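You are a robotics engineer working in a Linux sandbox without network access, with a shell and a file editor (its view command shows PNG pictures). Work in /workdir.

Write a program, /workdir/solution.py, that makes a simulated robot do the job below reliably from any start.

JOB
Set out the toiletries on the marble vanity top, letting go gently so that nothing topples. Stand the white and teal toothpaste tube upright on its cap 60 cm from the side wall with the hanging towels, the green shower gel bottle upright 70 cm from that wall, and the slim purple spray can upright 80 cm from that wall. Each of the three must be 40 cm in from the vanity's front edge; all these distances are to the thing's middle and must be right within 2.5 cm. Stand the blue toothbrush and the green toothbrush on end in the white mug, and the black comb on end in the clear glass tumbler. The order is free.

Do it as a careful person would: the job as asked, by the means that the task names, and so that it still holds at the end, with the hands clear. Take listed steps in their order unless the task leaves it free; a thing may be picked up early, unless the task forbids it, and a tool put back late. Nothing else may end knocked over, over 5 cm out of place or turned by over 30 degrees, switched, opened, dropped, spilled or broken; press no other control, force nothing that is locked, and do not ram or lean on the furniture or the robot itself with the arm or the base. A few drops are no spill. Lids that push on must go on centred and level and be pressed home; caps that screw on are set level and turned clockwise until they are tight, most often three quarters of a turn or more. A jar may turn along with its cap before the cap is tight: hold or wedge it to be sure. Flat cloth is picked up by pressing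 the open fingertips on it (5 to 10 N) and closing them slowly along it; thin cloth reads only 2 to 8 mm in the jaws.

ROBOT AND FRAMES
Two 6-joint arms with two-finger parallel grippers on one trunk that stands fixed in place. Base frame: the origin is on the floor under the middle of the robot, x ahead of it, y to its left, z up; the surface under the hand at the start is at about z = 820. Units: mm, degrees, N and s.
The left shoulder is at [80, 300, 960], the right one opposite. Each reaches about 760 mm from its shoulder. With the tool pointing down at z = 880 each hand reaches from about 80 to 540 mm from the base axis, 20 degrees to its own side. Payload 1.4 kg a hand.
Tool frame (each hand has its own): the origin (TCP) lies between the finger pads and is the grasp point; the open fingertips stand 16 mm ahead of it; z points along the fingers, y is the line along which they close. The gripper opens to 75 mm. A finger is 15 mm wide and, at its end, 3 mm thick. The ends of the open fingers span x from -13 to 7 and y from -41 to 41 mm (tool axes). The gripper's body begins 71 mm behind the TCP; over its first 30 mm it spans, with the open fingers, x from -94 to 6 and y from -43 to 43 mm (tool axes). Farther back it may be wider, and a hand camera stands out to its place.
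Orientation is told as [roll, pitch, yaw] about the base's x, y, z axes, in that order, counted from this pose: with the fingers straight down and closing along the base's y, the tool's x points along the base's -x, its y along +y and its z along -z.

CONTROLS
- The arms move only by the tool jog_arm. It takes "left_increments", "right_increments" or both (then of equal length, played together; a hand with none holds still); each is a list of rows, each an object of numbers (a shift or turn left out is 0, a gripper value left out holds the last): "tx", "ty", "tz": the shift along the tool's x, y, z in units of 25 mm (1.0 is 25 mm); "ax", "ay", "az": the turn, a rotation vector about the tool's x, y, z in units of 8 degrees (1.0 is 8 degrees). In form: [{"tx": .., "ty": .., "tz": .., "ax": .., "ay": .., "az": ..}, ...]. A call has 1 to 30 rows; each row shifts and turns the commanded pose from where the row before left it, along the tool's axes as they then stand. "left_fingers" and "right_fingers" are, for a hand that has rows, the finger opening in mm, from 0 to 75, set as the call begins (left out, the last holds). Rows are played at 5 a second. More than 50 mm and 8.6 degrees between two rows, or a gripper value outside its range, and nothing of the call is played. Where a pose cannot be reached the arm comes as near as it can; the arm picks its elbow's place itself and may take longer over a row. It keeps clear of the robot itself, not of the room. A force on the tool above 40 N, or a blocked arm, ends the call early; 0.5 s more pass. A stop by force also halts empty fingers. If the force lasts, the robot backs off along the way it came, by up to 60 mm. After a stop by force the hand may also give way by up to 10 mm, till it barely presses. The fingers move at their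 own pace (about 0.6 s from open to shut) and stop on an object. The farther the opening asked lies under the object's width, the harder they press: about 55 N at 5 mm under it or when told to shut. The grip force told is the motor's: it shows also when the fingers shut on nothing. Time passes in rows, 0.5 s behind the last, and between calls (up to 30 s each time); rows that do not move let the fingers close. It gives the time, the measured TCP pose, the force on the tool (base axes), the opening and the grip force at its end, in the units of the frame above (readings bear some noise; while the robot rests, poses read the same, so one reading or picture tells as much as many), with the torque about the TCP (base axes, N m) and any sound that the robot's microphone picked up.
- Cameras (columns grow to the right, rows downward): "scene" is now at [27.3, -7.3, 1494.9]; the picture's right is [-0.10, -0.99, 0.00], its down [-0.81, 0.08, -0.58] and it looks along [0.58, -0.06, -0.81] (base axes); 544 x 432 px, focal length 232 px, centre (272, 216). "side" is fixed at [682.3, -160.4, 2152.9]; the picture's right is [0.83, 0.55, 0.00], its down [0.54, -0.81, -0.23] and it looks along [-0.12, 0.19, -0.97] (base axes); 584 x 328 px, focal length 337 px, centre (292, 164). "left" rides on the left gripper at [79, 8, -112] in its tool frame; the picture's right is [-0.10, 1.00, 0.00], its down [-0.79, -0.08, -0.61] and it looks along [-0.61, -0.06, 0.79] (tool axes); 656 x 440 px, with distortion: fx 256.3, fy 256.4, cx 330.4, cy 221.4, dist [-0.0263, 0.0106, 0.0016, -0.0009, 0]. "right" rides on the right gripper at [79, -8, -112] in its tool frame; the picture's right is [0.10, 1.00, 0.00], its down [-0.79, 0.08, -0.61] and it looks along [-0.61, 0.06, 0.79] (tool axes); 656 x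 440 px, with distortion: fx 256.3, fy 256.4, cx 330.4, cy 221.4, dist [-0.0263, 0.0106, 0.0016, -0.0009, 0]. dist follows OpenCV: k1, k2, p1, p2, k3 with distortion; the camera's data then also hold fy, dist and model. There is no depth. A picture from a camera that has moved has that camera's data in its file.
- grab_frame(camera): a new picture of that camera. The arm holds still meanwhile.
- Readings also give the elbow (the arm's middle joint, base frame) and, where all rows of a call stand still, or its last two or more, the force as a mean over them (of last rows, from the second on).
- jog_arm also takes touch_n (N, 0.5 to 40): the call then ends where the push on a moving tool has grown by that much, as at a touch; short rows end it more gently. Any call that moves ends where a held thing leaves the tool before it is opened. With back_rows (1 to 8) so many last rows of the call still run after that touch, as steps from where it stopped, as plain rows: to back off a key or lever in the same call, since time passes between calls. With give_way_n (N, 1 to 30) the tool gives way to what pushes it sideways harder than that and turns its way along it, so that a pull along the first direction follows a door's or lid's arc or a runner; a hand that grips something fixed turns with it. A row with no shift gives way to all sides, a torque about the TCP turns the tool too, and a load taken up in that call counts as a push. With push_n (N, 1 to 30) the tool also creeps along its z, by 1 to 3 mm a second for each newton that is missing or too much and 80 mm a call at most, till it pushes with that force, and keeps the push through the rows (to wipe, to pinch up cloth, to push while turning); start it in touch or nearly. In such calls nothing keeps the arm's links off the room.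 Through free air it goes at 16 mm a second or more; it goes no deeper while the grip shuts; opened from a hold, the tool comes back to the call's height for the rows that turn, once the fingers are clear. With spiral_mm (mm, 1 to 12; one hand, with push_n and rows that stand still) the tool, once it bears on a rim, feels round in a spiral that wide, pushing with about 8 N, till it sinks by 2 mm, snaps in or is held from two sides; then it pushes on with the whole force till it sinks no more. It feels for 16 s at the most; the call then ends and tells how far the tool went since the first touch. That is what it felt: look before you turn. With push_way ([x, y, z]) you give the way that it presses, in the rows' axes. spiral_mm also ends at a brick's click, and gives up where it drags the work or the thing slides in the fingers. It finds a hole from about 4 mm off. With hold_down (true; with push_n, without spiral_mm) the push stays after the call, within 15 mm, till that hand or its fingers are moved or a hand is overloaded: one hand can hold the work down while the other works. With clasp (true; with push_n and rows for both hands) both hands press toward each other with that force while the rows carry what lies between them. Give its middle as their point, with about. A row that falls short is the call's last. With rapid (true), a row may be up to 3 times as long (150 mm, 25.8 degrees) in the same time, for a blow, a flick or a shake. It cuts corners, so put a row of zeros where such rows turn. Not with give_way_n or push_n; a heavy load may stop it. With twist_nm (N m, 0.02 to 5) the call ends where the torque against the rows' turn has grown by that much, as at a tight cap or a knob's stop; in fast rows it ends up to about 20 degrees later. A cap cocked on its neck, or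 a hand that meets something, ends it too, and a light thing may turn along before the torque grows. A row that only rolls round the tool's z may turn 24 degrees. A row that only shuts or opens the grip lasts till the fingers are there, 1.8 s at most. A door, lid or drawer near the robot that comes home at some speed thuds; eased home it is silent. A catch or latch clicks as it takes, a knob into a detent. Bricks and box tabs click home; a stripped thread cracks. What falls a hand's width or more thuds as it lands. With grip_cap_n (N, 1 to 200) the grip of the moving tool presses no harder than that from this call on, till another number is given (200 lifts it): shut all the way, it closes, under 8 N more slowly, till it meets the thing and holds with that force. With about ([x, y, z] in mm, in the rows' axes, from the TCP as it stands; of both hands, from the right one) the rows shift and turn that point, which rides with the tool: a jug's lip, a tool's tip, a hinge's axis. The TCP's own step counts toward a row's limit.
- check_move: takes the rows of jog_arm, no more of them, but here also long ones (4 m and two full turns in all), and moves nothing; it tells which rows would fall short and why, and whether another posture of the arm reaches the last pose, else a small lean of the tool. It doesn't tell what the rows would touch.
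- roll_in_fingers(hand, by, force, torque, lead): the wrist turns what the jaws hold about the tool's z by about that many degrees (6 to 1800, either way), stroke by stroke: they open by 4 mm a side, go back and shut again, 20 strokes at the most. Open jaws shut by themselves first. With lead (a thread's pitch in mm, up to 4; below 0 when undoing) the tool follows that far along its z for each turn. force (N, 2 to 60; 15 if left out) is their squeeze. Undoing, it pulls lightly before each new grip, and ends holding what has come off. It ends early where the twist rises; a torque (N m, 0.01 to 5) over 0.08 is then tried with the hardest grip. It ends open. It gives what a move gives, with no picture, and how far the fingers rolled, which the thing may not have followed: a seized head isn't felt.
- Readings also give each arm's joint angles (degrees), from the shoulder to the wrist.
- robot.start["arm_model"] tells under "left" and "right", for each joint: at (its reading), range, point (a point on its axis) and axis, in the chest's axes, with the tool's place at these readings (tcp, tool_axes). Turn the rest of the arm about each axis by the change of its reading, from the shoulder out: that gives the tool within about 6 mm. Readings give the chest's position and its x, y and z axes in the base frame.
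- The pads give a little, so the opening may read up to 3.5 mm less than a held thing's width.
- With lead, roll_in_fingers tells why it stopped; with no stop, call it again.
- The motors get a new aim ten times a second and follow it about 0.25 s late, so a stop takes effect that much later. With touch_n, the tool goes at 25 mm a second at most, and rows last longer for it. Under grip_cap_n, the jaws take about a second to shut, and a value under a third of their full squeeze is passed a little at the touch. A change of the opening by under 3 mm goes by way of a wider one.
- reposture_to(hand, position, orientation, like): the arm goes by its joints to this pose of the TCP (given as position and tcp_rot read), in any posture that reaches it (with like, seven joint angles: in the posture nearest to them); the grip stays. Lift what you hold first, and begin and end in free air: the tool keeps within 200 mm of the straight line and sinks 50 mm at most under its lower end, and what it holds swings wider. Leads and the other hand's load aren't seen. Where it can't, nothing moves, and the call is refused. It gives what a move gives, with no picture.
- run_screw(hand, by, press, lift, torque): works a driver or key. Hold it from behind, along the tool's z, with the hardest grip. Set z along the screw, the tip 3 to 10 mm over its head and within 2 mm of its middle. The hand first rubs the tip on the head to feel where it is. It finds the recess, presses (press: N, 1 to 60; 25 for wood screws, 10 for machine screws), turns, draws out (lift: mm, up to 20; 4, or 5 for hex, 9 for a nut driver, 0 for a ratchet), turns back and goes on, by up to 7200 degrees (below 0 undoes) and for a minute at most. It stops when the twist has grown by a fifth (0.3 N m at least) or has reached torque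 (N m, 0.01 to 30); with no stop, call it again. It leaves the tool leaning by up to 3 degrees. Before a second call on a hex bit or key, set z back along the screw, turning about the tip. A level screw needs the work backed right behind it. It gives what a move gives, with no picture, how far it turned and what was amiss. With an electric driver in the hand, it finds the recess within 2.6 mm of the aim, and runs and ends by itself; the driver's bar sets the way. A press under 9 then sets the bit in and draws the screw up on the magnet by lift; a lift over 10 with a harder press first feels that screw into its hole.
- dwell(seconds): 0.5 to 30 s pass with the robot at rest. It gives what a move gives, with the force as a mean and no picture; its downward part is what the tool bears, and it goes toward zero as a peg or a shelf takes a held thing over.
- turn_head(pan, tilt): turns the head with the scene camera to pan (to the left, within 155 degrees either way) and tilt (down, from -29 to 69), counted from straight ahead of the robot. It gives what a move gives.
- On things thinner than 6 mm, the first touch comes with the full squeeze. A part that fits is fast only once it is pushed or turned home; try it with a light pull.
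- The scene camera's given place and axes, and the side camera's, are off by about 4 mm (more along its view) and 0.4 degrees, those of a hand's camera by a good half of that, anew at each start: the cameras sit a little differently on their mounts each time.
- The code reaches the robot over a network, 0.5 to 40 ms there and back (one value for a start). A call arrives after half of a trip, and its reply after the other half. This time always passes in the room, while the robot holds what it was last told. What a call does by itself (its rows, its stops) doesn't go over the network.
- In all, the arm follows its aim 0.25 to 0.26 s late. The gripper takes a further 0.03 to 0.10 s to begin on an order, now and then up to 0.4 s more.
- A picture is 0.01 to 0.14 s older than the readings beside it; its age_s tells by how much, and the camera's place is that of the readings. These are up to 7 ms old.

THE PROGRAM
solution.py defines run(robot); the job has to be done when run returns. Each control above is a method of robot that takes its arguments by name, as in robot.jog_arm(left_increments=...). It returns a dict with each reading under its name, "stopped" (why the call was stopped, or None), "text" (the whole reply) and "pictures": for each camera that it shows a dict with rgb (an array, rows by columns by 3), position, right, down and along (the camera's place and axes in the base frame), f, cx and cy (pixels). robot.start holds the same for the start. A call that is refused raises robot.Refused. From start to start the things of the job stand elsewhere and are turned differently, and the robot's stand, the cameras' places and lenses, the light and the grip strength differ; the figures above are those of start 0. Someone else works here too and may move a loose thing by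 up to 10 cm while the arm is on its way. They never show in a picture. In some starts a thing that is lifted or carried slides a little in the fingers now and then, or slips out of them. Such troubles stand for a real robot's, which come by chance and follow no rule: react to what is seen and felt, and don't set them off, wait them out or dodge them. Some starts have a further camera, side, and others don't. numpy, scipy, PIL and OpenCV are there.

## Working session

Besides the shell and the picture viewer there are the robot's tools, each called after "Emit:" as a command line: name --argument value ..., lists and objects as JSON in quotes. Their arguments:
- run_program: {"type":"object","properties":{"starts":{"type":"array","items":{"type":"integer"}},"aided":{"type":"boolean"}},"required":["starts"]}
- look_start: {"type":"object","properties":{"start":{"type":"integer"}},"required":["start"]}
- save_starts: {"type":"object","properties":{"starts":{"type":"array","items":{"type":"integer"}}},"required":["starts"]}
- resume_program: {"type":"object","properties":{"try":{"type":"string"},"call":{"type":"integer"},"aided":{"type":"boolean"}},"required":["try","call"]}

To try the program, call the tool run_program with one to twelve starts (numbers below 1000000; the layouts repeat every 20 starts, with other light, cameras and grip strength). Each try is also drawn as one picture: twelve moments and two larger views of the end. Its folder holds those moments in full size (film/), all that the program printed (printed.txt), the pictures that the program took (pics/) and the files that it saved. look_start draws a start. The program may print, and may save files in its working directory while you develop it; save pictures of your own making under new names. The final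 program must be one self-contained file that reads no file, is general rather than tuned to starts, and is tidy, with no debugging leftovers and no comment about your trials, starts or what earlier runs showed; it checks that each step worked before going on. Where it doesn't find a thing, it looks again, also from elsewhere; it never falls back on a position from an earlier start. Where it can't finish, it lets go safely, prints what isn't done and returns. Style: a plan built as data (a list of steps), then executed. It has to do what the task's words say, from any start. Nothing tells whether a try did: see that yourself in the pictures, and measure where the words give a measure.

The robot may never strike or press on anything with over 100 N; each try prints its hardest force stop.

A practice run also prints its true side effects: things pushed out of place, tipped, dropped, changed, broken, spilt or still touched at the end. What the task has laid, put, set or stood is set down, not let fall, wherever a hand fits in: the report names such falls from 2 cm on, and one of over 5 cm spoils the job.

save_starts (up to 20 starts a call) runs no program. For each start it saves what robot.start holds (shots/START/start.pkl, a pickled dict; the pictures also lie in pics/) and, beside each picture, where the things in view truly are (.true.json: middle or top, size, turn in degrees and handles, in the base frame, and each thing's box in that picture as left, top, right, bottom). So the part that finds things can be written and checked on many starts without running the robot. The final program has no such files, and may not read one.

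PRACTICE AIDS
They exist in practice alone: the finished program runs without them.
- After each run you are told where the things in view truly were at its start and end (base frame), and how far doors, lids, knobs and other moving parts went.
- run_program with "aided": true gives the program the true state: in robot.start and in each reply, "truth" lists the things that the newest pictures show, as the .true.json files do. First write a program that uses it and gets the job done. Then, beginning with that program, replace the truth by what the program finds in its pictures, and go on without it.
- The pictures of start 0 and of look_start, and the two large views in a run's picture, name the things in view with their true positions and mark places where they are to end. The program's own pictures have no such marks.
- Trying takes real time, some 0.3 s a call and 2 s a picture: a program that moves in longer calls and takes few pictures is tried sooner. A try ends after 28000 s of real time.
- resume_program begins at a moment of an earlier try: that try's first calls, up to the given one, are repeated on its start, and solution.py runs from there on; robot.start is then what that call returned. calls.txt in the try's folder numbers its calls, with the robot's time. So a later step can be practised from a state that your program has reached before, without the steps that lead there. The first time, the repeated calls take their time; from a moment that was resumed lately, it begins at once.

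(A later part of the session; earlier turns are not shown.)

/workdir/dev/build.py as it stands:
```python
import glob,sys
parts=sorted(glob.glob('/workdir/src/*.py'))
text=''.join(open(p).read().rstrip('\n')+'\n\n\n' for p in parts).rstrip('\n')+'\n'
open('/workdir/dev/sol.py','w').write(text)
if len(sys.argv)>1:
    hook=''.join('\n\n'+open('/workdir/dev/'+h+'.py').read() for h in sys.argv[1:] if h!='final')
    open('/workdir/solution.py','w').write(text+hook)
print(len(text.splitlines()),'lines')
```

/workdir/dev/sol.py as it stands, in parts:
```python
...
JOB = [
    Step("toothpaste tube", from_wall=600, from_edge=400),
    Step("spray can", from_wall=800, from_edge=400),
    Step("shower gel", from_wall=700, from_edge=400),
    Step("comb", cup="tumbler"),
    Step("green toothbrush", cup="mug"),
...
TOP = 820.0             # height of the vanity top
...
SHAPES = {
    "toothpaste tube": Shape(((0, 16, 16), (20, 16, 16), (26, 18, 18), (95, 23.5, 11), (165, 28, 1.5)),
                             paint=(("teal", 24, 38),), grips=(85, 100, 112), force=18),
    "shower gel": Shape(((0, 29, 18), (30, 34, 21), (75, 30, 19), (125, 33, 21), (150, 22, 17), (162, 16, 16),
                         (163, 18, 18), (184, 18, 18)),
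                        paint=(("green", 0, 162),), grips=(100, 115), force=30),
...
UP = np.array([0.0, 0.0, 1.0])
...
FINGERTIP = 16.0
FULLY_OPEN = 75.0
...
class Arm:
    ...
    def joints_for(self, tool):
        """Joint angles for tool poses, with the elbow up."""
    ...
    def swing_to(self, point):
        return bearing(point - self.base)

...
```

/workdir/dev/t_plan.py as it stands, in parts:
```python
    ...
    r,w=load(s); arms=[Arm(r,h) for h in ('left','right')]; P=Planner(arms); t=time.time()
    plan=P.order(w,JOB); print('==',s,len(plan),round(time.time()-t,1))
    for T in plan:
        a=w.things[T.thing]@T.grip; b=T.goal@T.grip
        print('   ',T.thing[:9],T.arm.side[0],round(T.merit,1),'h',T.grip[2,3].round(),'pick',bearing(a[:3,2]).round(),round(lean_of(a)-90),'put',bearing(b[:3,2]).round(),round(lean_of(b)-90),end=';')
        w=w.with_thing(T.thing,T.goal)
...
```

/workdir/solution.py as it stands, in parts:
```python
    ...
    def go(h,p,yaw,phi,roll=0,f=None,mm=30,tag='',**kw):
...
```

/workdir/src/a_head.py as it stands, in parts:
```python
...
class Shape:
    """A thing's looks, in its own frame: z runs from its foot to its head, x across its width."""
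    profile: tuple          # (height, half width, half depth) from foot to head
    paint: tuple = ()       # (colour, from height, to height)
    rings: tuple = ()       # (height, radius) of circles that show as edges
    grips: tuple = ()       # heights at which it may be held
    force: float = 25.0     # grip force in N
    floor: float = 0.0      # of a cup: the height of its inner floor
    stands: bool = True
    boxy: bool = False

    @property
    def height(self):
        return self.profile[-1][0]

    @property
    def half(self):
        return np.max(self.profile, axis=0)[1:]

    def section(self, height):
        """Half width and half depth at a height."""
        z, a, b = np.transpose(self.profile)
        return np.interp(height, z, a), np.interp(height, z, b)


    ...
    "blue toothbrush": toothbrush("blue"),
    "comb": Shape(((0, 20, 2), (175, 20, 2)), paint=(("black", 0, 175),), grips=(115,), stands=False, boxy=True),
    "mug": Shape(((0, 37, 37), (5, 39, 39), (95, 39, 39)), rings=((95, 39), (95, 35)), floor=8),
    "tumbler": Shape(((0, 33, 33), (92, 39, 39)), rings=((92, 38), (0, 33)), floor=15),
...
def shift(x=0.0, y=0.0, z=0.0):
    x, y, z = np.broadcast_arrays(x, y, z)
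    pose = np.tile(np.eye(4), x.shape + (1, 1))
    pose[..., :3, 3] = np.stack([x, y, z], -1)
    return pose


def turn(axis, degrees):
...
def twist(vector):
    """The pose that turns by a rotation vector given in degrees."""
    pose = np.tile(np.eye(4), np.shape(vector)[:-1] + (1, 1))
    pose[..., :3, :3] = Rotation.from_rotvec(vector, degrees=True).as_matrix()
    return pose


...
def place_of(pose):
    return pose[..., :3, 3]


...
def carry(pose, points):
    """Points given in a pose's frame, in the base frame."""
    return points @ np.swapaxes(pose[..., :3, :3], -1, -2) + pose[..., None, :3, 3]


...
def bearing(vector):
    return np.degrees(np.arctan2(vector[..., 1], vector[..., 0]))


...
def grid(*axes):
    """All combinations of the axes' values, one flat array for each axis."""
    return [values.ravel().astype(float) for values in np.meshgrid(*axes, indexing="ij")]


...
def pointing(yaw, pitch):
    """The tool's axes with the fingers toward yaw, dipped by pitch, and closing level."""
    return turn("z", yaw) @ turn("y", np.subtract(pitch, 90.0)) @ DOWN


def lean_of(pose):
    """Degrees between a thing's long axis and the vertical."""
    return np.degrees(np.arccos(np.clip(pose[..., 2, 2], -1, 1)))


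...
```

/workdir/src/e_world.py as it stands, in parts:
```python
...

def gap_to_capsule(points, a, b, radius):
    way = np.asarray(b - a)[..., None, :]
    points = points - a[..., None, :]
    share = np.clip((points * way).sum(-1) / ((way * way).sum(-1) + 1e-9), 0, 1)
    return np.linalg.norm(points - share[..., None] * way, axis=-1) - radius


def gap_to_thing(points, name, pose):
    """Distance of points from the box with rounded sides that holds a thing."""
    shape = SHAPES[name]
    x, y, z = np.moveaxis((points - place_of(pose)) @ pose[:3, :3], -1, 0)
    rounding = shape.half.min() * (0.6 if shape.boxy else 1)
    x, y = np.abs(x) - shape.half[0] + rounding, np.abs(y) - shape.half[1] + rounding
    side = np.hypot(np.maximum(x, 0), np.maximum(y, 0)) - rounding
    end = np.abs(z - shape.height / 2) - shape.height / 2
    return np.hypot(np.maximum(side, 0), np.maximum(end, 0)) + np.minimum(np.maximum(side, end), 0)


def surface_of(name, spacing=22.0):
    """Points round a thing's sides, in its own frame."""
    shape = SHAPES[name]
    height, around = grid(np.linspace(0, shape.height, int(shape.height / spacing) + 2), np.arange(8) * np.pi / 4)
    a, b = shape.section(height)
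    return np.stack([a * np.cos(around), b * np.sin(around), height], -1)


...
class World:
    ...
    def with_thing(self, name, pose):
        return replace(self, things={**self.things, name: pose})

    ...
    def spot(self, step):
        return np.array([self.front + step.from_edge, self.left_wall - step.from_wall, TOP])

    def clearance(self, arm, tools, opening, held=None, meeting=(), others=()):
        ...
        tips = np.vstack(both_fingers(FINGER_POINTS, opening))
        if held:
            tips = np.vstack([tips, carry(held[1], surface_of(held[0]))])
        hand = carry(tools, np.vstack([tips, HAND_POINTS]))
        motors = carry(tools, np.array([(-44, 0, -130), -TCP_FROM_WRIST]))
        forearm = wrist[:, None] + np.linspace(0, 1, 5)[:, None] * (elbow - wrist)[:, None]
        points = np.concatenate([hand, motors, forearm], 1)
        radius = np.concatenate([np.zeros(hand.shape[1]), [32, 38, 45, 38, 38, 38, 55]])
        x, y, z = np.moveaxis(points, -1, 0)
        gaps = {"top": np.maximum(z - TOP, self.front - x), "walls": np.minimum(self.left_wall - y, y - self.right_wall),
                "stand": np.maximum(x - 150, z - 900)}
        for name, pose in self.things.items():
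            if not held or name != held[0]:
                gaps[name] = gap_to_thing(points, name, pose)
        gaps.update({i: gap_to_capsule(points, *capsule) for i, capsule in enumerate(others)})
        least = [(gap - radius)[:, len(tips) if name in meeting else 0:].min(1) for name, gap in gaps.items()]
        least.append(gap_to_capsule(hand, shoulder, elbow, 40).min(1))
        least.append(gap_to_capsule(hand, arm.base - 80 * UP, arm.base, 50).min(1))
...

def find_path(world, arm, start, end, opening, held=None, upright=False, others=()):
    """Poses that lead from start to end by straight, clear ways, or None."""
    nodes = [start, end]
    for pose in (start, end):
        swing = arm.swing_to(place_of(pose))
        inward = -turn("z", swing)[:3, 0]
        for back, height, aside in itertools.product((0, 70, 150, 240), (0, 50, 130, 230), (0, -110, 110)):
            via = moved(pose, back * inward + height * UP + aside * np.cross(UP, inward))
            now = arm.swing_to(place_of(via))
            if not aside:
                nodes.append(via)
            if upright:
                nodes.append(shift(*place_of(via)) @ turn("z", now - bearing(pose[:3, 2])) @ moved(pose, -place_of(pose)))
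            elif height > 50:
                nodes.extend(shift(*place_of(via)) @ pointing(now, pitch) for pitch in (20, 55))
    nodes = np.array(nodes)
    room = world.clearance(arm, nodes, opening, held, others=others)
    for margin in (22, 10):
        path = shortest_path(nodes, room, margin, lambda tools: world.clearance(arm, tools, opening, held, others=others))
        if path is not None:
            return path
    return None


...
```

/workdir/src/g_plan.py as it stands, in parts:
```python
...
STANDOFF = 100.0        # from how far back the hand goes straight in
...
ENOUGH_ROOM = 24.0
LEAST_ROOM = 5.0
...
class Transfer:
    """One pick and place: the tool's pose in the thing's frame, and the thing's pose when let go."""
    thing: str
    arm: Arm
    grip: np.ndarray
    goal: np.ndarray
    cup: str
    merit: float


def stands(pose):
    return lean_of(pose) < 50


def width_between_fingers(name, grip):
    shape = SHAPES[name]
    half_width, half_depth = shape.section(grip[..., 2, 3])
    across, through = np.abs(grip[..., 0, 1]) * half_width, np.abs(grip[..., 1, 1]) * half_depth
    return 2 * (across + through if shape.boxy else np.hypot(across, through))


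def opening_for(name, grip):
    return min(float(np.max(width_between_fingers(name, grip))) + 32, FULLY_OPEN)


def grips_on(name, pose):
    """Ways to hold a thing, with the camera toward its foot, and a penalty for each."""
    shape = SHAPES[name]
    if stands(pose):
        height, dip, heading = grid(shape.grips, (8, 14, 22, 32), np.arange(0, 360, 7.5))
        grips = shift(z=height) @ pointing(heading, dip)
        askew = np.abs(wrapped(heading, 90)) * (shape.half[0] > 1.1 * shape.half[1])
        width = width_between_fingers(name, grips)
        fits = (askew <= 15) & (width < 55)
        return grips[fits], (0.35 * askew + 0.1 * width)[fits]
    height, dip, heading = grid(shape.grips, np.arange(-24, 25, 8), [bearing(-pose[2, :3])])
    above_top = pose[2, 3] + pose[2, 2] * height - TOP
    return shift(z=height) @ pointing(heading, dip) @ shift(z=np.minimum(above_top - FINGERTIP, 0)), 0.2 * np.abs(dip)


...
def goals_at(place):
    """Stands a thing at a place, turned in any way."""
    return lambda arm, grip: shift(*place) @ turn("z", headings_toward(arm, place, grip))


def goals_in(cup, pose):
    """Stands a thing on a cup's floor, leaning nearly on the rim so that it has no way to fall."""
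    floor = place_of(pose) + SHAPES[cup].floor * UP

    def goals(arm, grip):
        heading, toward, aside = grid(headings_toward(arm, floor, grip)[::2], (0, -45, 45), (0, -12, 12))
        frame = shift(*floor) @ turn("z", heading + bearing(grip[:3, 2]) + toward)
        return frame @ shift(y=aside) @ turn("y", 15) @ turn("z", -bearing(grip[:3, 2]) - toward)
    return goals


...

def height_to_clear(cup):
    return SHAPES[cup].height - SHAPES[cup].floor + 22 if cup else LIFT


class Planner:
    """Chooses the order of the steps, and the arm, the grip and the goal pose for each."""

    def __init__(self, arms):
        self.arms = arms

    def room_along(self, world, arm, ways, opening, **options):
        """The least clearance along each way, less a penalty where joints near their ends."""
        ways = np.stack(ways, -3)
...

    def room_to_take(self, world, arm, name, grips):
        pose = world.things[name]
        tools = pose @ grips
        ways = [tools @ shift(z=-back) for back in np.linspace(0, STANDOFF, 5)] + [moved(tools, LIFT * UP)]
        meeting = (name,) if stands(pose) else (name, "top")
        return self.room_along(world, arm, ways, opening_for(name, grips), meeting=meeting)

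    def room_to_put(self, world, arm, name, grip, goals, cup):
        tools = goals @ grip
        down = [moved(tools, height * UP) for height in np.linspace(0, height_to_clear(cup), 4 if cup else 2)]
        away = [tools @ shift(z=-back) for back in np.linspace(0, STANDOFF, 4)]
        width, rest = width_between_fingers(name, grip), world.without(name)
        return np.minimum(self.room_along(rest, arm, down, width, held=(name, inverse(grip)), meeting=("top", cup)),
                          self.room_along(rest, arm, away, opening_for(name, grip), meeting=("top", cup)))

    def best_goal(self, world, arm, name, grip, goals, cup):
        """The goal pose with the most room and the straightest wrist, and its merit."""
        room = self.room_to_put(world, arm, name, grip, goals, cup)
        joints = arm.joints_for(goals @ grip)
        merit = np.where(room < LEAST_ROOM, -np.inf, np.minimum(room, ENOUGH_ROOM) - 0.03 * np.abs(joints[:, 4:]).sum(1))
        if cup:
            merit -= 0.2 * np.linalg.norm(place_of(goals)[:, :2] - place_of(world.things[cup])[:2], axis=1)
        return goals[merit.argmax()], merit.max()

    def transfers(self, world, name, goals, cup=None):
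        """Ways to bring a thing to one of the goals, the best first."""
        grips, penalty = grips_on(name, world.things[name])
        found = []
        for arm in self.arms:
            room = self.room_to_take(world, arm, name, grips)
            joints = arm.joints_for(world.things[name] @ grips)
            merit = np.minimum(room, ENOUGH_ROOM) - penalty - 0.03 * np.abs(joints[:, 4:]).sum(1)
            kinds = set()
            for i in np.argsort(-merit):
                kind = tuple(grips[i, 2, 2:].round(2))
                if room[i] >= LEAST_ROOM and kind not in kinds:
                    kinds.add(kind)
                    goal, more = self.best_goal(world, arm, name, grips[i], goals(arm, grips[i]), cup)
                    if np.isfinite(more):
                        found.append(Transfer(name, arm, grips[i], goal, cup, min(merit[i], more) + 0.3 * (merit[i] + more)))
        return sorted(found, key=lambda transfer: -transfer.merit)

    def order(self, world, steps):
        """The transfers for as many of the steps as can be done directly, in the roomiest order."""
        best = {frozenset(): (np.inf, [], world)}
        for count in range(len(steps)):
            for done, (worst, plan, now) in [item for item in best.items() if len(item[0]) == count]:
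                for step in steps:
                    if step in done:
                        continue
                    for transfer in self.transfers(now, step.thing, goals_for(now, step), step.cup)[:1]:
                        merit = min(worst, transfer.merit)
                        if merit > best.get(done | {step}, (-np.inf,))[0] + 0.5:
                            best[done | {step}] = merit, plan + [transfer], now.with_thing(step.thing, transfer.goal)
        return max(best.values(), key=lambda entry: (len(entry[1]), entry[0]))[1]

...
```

```bash
cd /workdir; python - <<'EOF'
s=open('/workdir/src/e_world.py').read()
a=s.index("        x, y, z = np.moveaxis(points, -1, 0)\n        gaps =")
b=s.index("def find_path")
s=s[:a]+'''        x, y, z = np.moveaxis(points, -1, 0).copy()
        rigid = np.arange(len(radius)) >= len(tips)
        gaps = np.where(rigid | ("top" not in meeting), np.maximum(z - TOP, self.front - x), np.inf)
        gaps = np.minimum.reduce([gaps, self.left_wall - y, y - self.right_wall, np.maximum(x - 150, z - 900)])

        def keep_off(ends, thickness, gap_at, counted=True):
            low, high = np.min(ends, 0) - thickness, np.max(ends, 0) + thickness
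            reach = radius + FAR_ENOUGH
            near = counted & (z < high[2] + reach) & (x > low[0] - reach) & (x < high[0] + reach)
            near &= (y > low[1] - reach) & (y < high[1] + reach)
            gaps[near] = np.minimum(gaps[near], gap_at(points[near]))

        for name, pose in self.things.items():
            if not held or name != held[0]:
                keep_off(carry(pose, np.outer((0, SHAPES[name].height), UP)), SHAPES[name].half.max(),
                         lambda near: gap_to_thing(near, name, pose), rigid | (name not in meeting))
        for a, b, thickness in others:
            keep_off([a, b], thickness, lambda near: gap_to_capsule(near, a, b, thickness))
        body = hand[:, len(tips):]
        result[leeway > 0] = np.minimum.reduce([(gaps - radius).min(1), gap_to_capsule(body, shoulder, elbow, 40).min(1),
                                                gap_to_capsule(body, arm.base - 80 * UP, arm.base, 50).min(1)])
        return np.minimum(result, FAR_ENOUGH)


'''+s[b:]
s=s.replace("def gap_to_capsule","FAR_ENOUGH = 30.0       # greater gaps are not told apart\n\n\ndef gap_to_capsule",1)
s=s.replace("(0.6 if shape.boxy else 1)","(0.6 if shape.boxy else 1)")
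open('/workdir/src/e_world.py','w').write(s)

s=open('/workdir/src/g_plan.py').read()
a=s.index("def goals_in"); b=s.index("def height_to_clear")
s=s[:a]+'''def goals_in(name, cup, pose):
    """Stands a thing on a cup's floor, leaning nearly on the rim so that it has no way to fall."""
    floor = place_of(pose) + SHAPES[cup].floor * UP
    depth, inside = SHAPES[cup].height - SHAPES[cup].floor, SHAPES[cup].half[0] - 4
    toward, aside = grid(np.radians([0, -50, 50, -95, 95]), (0, -17, 17))
    way = np.stack([21 * np.cos(toward), 21 * np.sin(toward) - aside, np.full_like(aside, depth)], -1)
    axis = np.cross(UP, way / np.linalg.norm(way, axis=1, keepdims=True))
    leaning = shift(y=aside) @ twist(np.degrees(axis))

    def goals(arm, grip):
        poses = leaning @ turn("z", -bearing(grip[:3, 2]))
        sides = carry(poses, surface_of(name, 10))
        out = np.hypot(sides[..., 0], sides[..., 1]) + 7 * (sides[..., 2] < 15)
        fits = (np.where(sides[..., 2] < depth, out, 0).max(1) < inside - 3) & (lean_of(poses) > 8)
        headings = arm.swing_to(floor) + np.arange(-45, 46, 15)
        return (shift(*floor) @ turn("z", headings)[:, None] @ poses[fits]).reshape(-1, 4, 4)
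    return goals


def goals_for(world, step):
    return goals_in(step.thing, step.cup, world.things[step.cup]) if step.cup else goals_at(world.spot(step))


'''+s[b:]
s=s.replace('''def opening_for(name, grip):
    return min(float(np.max(width_between_fingers(name, grip))) + 32, FULLY_OPEN)''','''def opening_for(name, grip, cup=None):
    """How far the fingers open round a thing; over a cup there is little room."""
    return min(float(np.max(width_between_fingers(name, grip))) + (16 if cup else 32), FULLY_OPEN)''')
s=s.replace("away, opening_for(name, grip), meeting","away, opening_for(name, grip, cup), meeting")
s=s.replace('''        best = {frozenset(): (np.inf, [], world)}
''','''        steps = [step for step in steps if not step.cup] or steps
        best = {frozenset(): (np.inf, [], world)}
''')
open('/workdir/src/g_plan.py','w').write(s)
s=open('/workdir/dev/t_plan.py').read()
s=s.replace("plan=P.order(w,JOB); print('==',s,len(plan),round(time.time()-t,1))","""plan=P.order(w,JOB); w2=w
    for T in plan: w2=w2.with_thing(T.thing,T.goal)
    t1=time.time(); plan+=P.order(w2,JOB[3:]); print('==',s,len(plan),round(t1-t,1),round(time.time()-t1,1),end='')""")
s=s.replace("print('   ',T.thing[:9],T.arm.side[0],round(T.merit,1),'h',T.grip[2,3].round(),'pick',bearing(a[:3,2]).round(),round(lean_of(a)-90),'put',bearing(b[:3,2]).round(),round(lean_of(b)-90),end=';')","print(' ',T.thing[:3],T.arm.side[0],round(T.merit),'h%d'%T.grip[2,3],'%d/%d>%d/%d'%(bearing(a[:3,2]),round(lean_of(a)-90),bearing(b[:3,2]),round(lean_of(b)-90)),end=';')")
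open('/workdir/dev/t_plan.py','w').write(s)
EOF
python dev/build.py; (OMP_NUM_THREADS=1 python dev/t_plan.py 0 1 2 3 4 5 6 7 8 9 > /tmp/a.txt 2>&1 & OMP_NUM_THREADS=1 python dev/t_plan.py 10 11 12 13 14 15 16 17 18 19 > /tmp/b.txt 2>&1; wait); cat /tmp/a.txt /tmp/b.txt
```

```text
856 lines
== 0 4 2.7 0.6  too l 36 h112 -16/8>3/8;  sho l 31 h115 0/8>4/8;  spr l 25 h112 -48/8>-3/8;  com r 34 h113 66/82>-6/7;
== 1 5 4.1 1.5  sho l 31 h115 0/8>0/8;  too l 27 h112 -68/14>8/14;  spr l 22 h112 -27/8>0/8;  com r 33 h113 -70/82>-6/7;  gre l 17 h110 -90/82>4/1;
== 2 5 2.9 1.7  spr l 30 h112 -34/8>-11/8;  sho l 8 h115 14/8>-3/8;  too l 34 h100 27/14>-4/14;  com r 24 h111 74/74>-7/-1;  gre l 33 h110 -90/82>-28/5;
== 3 5 3.1 2.2  too l 28 h112 5/14>8/14;  sho l 31 h115 0/8>0/8;  spr l 30 h112 -23/14>0/14;  com r 35 h115 147/90>-4/15;  gre l 33 h110 -90/82>-44/5;
== 4 5 6.3 0.7  sho l 32 h115 0/8>0/8;  too l 33 h112 -2/14>8/14;  spr l 30 h112 -38/8>0/8;  com r 7 h111 -59/74>-41/-1;  gre l 33 h110 -90/82>-23/5;
== 5 5 2.3 1.0  spr l 32 h112 5/14>-8/14;  too l 22 h112 34/8>40/8;  sho l 13 h115 0/8>0/8;  blu l 30 h110 -90/82>-16/5;  gre l 8 h110 -90/82>-61/1;
== 6 5 4.4 1.3  spr l 31 h112 31/8>-8/8;  too l 29 h85 61/22>8/22;  sho l 30 h115 0/8>0/8;  com l 16 h113 -90/82>-39/7;  gre l 25 h112 180/90>-25/13;
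== 7 5 3.5 2.5  spr l 32 h112 -7/14>-13/14;  sho l 26 h115 0/14>-4/14;  too l 17 h85 21/32>-35/32;  blu l 9 h113 90/82>-23/21;  gre l 7 h112 180/90>-68/9;
== 8 6 4.2 5.5  spr l 31 h112 1/14>-18/14;  too l 27 h85 -42/22>40/22;  sho l 31 h115 0/8>-1/8;  com r 17 h113 68/82>-3/7;  gre l 36 h112 180/90>-30/13;  blu l 7 h112 180/90>14/9;
== 9 5 6.0 1.7  too l 31 h112 21/22>4/22;  spr l 31 h112 2/14>-21/14;  sho l 30 h115 0/8>3/8;  com r 35 h115 -29/90>25/15;  gre l 36 h112 180/90>-22/13;
== 10 6 6.4 3.7  too l 31 h100 -11/14>4/14;  spr l 31 h112 0/14>-13/14;  sho l 30 h115 0/8>3/8;  com r 27 h113 80/82>9/7;  blu l 18 h110 -90/82>-6/5;  gre l 9 h112 180/90>-51/9;
== 11 3 2.3 1.7  spr l 32 h112 -21/14>-13/14;  com r 13 h120 69/66>1/39;  gre l 37 h112 180/90>-37/9;
== 12 6 5.6 3.5  too l 19 h100 -49/14>-31/14;  spr l 32 h112 -16/14>-8/14;  sho l 31 h115 0/8>0/8;  com r 35 h115 -30/90>3/15;  blu l 15 h110 -90/82>-63/5;  gre l 9 h112 180/90>-18/9;
== 13 5 4.7 1.9  spr l 31 h112 -11/14>-22/14;  too l 28 h112 -2/22>4/22;  sho l 30 h115 0/8>3/8;  gre l 36 h112 159/90>-23/13;  blu l 7 h112 180/90>21/9;
== 14 4 4.6 0.8  sho l 31 h115 0/8>0/8;  too l 27 h112 -67/14>8/14;  spr l 30 h112 -27/14>0/14;  gre r 29 h110 79/82>14/5;
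== 15 4 4.7 0.7  spr l 32 h112 -24/14>-13/14;  sho l 23 h115 14/8>-4/8;  too l 25 h112 11/22>-3/22;  gre l 37 h112 180/90>-42/13;
== 16 6 1.3 4.4  spr l 22 h112 10/8>-11/8;  too l 28 h112 27/8>19/8;  sho l 30 h115 0/8>4/8;  com l 34 h113 -92/82>-40/7;  blu l 12 h110 -90/82>-26/5;  gre l 7 h112 180/90>-71/9;
== 17 4 5.0 0.6  spr l 32 h112 -14/14>-13/14;  too l 11 h112 -38/8>52/8;  sho l 27 h115 -7/8>3/8;  gre l 36 h112 180/90>-56/9;
== 18 6 4.8 2.3  too l 31 h85 -20/22>8/22;  sho l 31 h115 0/8>0/8;  spr l 30 h112 -25/14>0/14;  com r 30 h118 81/74>-2/31;  blu l 11 h108 -90/74>0/-3;  gre l 10 h110 -90/82>-44/1;
== 19 6 3.0 2.3  too l 23 h100 -56/14>24/14;  sho l 29 h115 -7/8>0/8;  spr l 27 h112 -12/14>0/14;  com r 35 h115 -64/90>-24/15;  blu l 3 h108 -90/74>-2/-3;  gre l 8 h110 -90/82>-47/1;
```

```bash
cd /workdir; python - <<'EOF'
s=open('/workdir/src/e_world.py').read()
a=s.index("def gap_to_thing"); b=s.index("def surface_of")
s=s[:a]+'''def gap_to_thing(points, name, pose):
    """Distance of points from a thing, whose section is taken as a box with rounded corners."""
    shape = SHAPES[name]
    x, y, z = np.moveaxis((points - place_of(pose)) @ pose[:3, :3], -1, 0)
    half_width, half_depth = shape.section(z)
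    rounding = np.minimum(half_width, half_depth) * (0.6 if shape.boxy else 1)
    x, y = np.abs(x) - half_width + rounding, np.abs(y) - half_depth + rounding
    side = np.hypot(np.maximum(x, 0), np.maximum(y, 0)) - rounding
    end = np.abs(z - shape.height / 2) - shape.height / 2
    return np.hypot(np.maximum(side, 0), np.maximum(end, 0)) + np.minimum(np.maximum(side, end), 0)


'''+s[b:]
open('/workdir/src/e_world.py','w').write(s)

s=open('/workdir/src/a_head.py').read()
s=s.replace('''    stands: bool = True
''','''    stands: bool = True
    either_end: bool = False
''').replace("grips=(115,), stands=False, boxy=True)","grips=(115,),\n                  stands=False, either_end=True, boxy=True)")
open('/workdir/src/a_head.py','w').write(s)

s=open('/workdir/src/g_plan.py').read()
s=s.replace('''    """One pick and place: the tool's pose in the thing's frame, and the thing's pose when let go."""
    thing: str
    arm: Arm
''','''    """One pick and place: the thing's pose before and after, and the tool's pose in the thing's frame."""
    thing: str
    arm: Arm
    start: np.ndarray
''')
s=s.replace('''def width_between''','''def standoff_from(pose):
    return STANDOFF if stands(pose) else STANDOFF / 2


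def width_between''',1)
s=s.replace('''    height, dip, heading = grid(shape.grips, np.arange(-24, 25, 8), [bearing(-pose[2, :3])])
''','''    height, dip, cant = grid(shape.grips, np.arange(-24, 25, 8), [0] if shape.boxy else np.arange(-24, 25, 8))
''').replace('''    return shift(z=height) @ pointing(heading, dip) @ shift(z=np.minimum(above_top - FINGERTIP, 0)), 0.2 * np.abs(dip)
''','''    grips = shift(z=height) @ pointing(bearing(-pose[2, :3]) + cant, dip) @ shift(z=np.minimum(above_top - FINGERTIP, 0))
    return grips, 0.2 * np.abs(dip) + 0.4 * np.abs(cant)
''')
s=s.replace('''    def room_to_take(self, world, arm, name, grips):
        pose = world.things[name]
        tools = pose @ grips
        ways = [tools @ shift(z=-back) for back in np.linspace(0, STANDOFF, 5)]''','''    def room_to_take(self, world, arm, name, pose, grips):
        tools = pose @ grips
        ways = [tools @ shift(z=-back) for back in np.linspace(0, standoff_from(pose), 5)]''')
a=s.index("        grips, penalty = grips_on(name, world"); b=s.index("        return sorted(found")
s=s[:a]+'''        starts = [world.things[name]]
        if SHAPES[name].either_end:
            starts.append(starts[0] @ shift(z=SHAPES[name].height) @ turn("x", 180))
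        found = []
        for arm, start in itertools.product(self.arms, starts):
            grips, penalty = grips_on(name, start)
            room = self.room_to_take(world, arm, name, start, grips)
            merit = np.minimum(room, ENOUGH_ROOM) - penalty - wrist_strain(arm, start @ grips)
            kinds = set()
            for i in np.argsort(-merit):
                kind = (round(grips[i, 2, 3], -1), round(grips[i, 2, 2], 2))
                if room[i] >= LEAST_ROOM and kind not in kinds:
                    kinds.add(kind)
                    goal, more = self.best_goal(world, arm, name, grips[i], goals(arm, grips[i]), cup)
                    if np.isfinite(more):
                        both = min(merit[i], more) + 0.3 * (merit[i] + more)
                        found.append(Transfer(name, arm, start, grips[i], goal, cup, both))
'''+s[b:]
s=s.replace('''        joints = arm.joints_for(goals @ grip)
        merit = np.where(room < LEAST_ROOM, -np.inf, np.minimum(room, ENOUGH_ROOM) - 0.03 * np.abs(joints[:, 4:]).sum(1))
''','''        merit = np.where(room < LEAST_ROOM, -np.inf, np.minimum(room, ENOUGH_ROOM) - wrist_strain(arm, goals @ grip))
''')
s=s.replace('''class Planner:''','''def wrist_strain(arm, tools):
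    return 0.03 * np.abs(arm.joints_for(tools)[..., 4:]).sum(-1)


class Planner:''')
open('/workdir/src/g_plan.py','w').write(s)
s=open('/workdir/dev/t_plan.py').read()
s=s.replace("a=w.things[T.thing]@T.grip","a=T.start@T.grip").replace("print('==',s,len(plan),round(t1-t,1),round(time.time()-t1,1),end='')","print('==',s,len(plan),round(time.time()-t),end='')").replace("    for T in plan:\n","    for T in plan[-3:]:\n")
open('/workdir/dev/t_plan.py','w').write(s)
EOF
cat > dev/par.sh <<'EOF'
#!/bin/bash
# usage: par.sh script args...  (splits args over two processes)
s=$1; shift; n=$#; h=$(( (n+1)/2 ))
OMP_NUM_THREADS=1 OPENBLAS_NUM_THREADS=1 python $s "${@:1:$h}" > /tmp/a.txt 2>&1 &
OMP_NUM_THREADS=1 OPENBLAS_NUM_THREADS=1 python $s "${@:$((h+1))}" > /tmp/b.txt 2>&1; wait; cat /tmp/a.txt /tmp/b.txt
EOF
chmod +x dev/par.sh; python dev/build.py; dev/par.sh dev/t_plan.py $(seq 0 19)
```

```text
870 lines
== 0 6 9  com r 37 h115 133/90>-6/15;  blu l 16 h112 0/66>-33/9;  gre l 11 h110 -90/82>11/1;
== 1 6 13  com r 35 h115 -70/90>-6/15;  blu l 28 h112 0/74>-55/9;  gre l 11 h110 -90/82>4/1;
== 2 6 8  com r 24 h111 74/74>-7/-1;  blu l 30 h110 -14/79>-28/5;  gre l 9 h112 180/90>16/9;
== 3 6 10  com r 36 h115 -81/90>-4/15;  gre l 37 h112 180/90>-44/13;  blu l 9 h110 -90/82>0/1;
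== 4 6 11  com r 35 h115 -59/90>3/15;  blu l -2 h110 -19/65>-38/5;  gre l 10 h112 180/90>6/9;
== 5 6 8  com r 24 h115 95/90>18/15;  blu l 30 h110 -90/82>-16/5;  gre l 10 h110 -90/82>-76/1;
== 6 6 9  com l 20 h115 180/90>-39/15;  blu l 34 h110 18/82>-10/5;  gre l 10 h112 180/90>-70/9;
== 7 6 8  com l 11 h111 -103/74>-6/-1;  blu l 27 h112 0/74>-23/13;  gre l 9 h112 180/90>21/9;
== 8 6 10  com r 17 h113 68/82>-3/7;  gre l 36 h112 180/90>-30/13;  blu l 8 h112 180/90>14/9;
== 9 6 12  com r 36 h115 -65/90>25/15;  blu l 25 h112 0/74>-22/13;  gre l 9 h112 180/90>22/9;
== 10 6 11  com l 30 h111 -100/74>-45/-1;  blu l 18 h110 -90/82>-51/5;  gre l 10 h112 180/90>8/9;
== 11 6 12  com r 32 h113 69/82>1/7;  blu l 17 h110 -27/72>-68/5;  gre l 12 h112 180/90>6/9;
== 12 6 13  com r 35 h115 -30/90>3/15;  blu l 25 h110 -27/72>-48/5;  gre l 11 h112 180/90>11/9;
== 13 5 9  sho l 32 h100 0/14>-4/14;  gre l 36 h112 159/90>-23/13;  blu l 8 h112 180/90>21/9;
== 14 5 9  spr l 32 h112 -27/14>0/14;  blu l 30 h110 -45/79>-45/5;  gre r 13 h110 79/82>44/1;
== 15 6 11  com r 36 h115 -90/90>-3/15;  blu r 24 h110 65/72>27/5;  gre l 14 h112 180/90>-57/9;
== 16 6 8  com l 36 h115 135/90>-40/15;  gre l 35 h112 180/90>-26/13;  blu l 8 h112 180/90>-71/9;
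== 17 5 10  spr l 32 h112 -14/14>2/14;  blu r 19 h110 42/72>66/1;  gre l 15 h112 180/90>-11/9;
== 18 6 12  com r 36 h115 -99/90>-2/15;  gre l 36 h112 180/90>-44/13;  blu l 8 h110 -90/82>0/1;
== 19 6 12  com r 35 h115 -64/90>-24/15;  blu l 30 h110 -45/79>-47/5;  gre l 9 h110 -90/82>-2/1;
```

```bash
cd /workdir; cut -c1-170 runs/005_start0/log.txt | head -24
```

```text
 1.4 cmd [480. 330. 850.] [481.0, 328.6, 852.2] [-0.2, -0.2, 0.2] F [-11.5, -1.1, -0.4] gap 30.3 0.0 None []
press 2.3 cmd [480. 330. 842.] [484.4, 329.2, 848.1] [-0.1, -0.6, -0.1] F [0.5, -0.2, 1.0] gap 30.3 0.0 None []
press 3.0 cmd [480. 330. 838.] [484.2, 329.4, 844.1] [-0.1, -0.6, -0.1] F [0.4, -0.7, 1.4] gap 30.3 0.0 None []
press 3.7 cmd [480. 330. 834.] [483.8, 329.3, 840.5] [-0.1, -0.7, -0.1] F [0.9, -1.0, 2.0] gap 30.3 0.2 None []
press 4.5 cmd [480. 330. 830.] [483.0, 329.3, 836.6] [-0.1, -0.7, -0.1] F [2.8, -0.9, 3.6] gap 30.3 0.1 None []
press 5.2 cmd [480. 330. 826.] [483.1, 329.3, 836.4] [-0.1, -0.7, -0.1] F [3.1, -0.8, 4.3] gap 30.3 0.0 None []
press 5.9 cmd [480. 330. 822.] [483.1, 329.3, 836.2] [-0.1, -0.7, -0.1] F [4.4, 0.5, 6.4] gap 30.3 0.0 None []
 6.8 cmd [480. 330. 860.] [477.4, 330.1, 853.2] [-0.3, 1.3, -0.1] F [-5.3, 0.2, -1.2] gap 30.3 0.0 None []
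touch3/2 7.7 cmd [480. 330. 815.] [479.8, 329.5, 852.3] [-0.3, 0.7, -0.2] F [4.8, 0.5, 0.4] gap 30.3 0.1 stopped in row 2 (left hand): the force on the tool changed by as
rest 8.6 cmd [479.8 329.5 852.3] [479.8, 329.3, 850.4] [0.0, 0.6, -0.3] F [2.2, 1.8, -0.8] gap 30.3 0.1 None []
 9.3 cmd [480. 330. 860.] [478.9, 329.6, 854.6] [0.1, 0.5, 0.1] F [2.0, 1.1, -1.7] gap 30.3 0.2 None []
touch6/2 10.5 cmd [480. 330. 815.] [479.9, 330.0, 851.8] [0.0, 0.0, 0.1] F [2.5, 0.4, -0.3] gap 30.3 0.0 stopped in row 3 (left hand): the force on the tool changed by as
rest 11.4 cmd [479.9 330.  851.8] [480.8, 329.4, 851.7] [0.3, -0.2, 0.0] F [4.7, 0.4, 0.3] gap 30.3 0.1 None []
 12.1 cmd [480. 330. 860.] [477.3, 329.3, 854.5] [0.2, 0.7, 0.0] F [1.0, 1.3, -2.7] gap 30.3 0.0 None []
touch6/4 13.4 cmd [480. 330. 815.] [480.1, 329.9, 851.2] [0.2, 0.0, 0.1] F [0.2, 0.0, -0.6] gap 30.3 0.0 stopped in row 4 (left hand): the force on the tool changed by as
rest 14.3 cmd [480.1 329.9 851.2] [480.6, 330.1, 851.2] [0.2, -0.2, 0.1] F [2.9, -0.1, 0.6] gap 30.3 0.0 None []
 15.0 cmd [480. 330. 860.] [477.6, 329.9, 854.4] [0.2, 0.7, 0.1] F [-3.8, -0.4, -2.5] gap 30.3 0.1 None []
touch10/3 18.3 cmd [480. 330. 815.] [482.5, 331.0, 837.3] [0.3, -1.2, 0.2] F [-0.3, 0.4, -0.1] gap 30.3 0.1 stopped in row 14 (left hand): the force on the tool changed b
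rest 19.2 cmd [482.5 331.  837.3] [482.5, 331.0, 837.3] [0.3, -1.2, 0.2] F [-0.5, -0.4, -0.1] gap 30.3 0.0 None []
 19.9 cmd [480. 330. 860.] [477.9, 329.8, 853.2] [-0.1, 0.6, 0.1] F [-1.3, -0.9, -2.1] gap 30.3 0.2 None []
 20.6 cmd [ 400. -300.  900.] [396.9, -300.7, 895.4] [0.2, 0.7, 0.0] F [-1.1, -1.0, -1.6] gap 74.9 0.2 None []
 23.2 cmd [ 455.2 -180.2  900. ] [454.9, -183.5, 904.2] [-0.1, -0.3, 65.6] F [-7.5, -3.8, -2.2] gap 61.9 0.0 None []
 24.1 cmd [ 455.2 -180.2  850. ] [456.3, -181.7, 856.2] [-0.4, -0.7, 65.7] F [0.5, -0.8, 2.0] gap 61.9 0.0 None []
touch 27.8 cmd [ 455.2 -180.2  820. ] [455.3, -181.0, 837.4] [0.1, -0.3, 65.8] F [-1.5, -0.8, 0.5] gap 61.9 0.1 stopped in row 15 (right hand): the force on the tool chan
```

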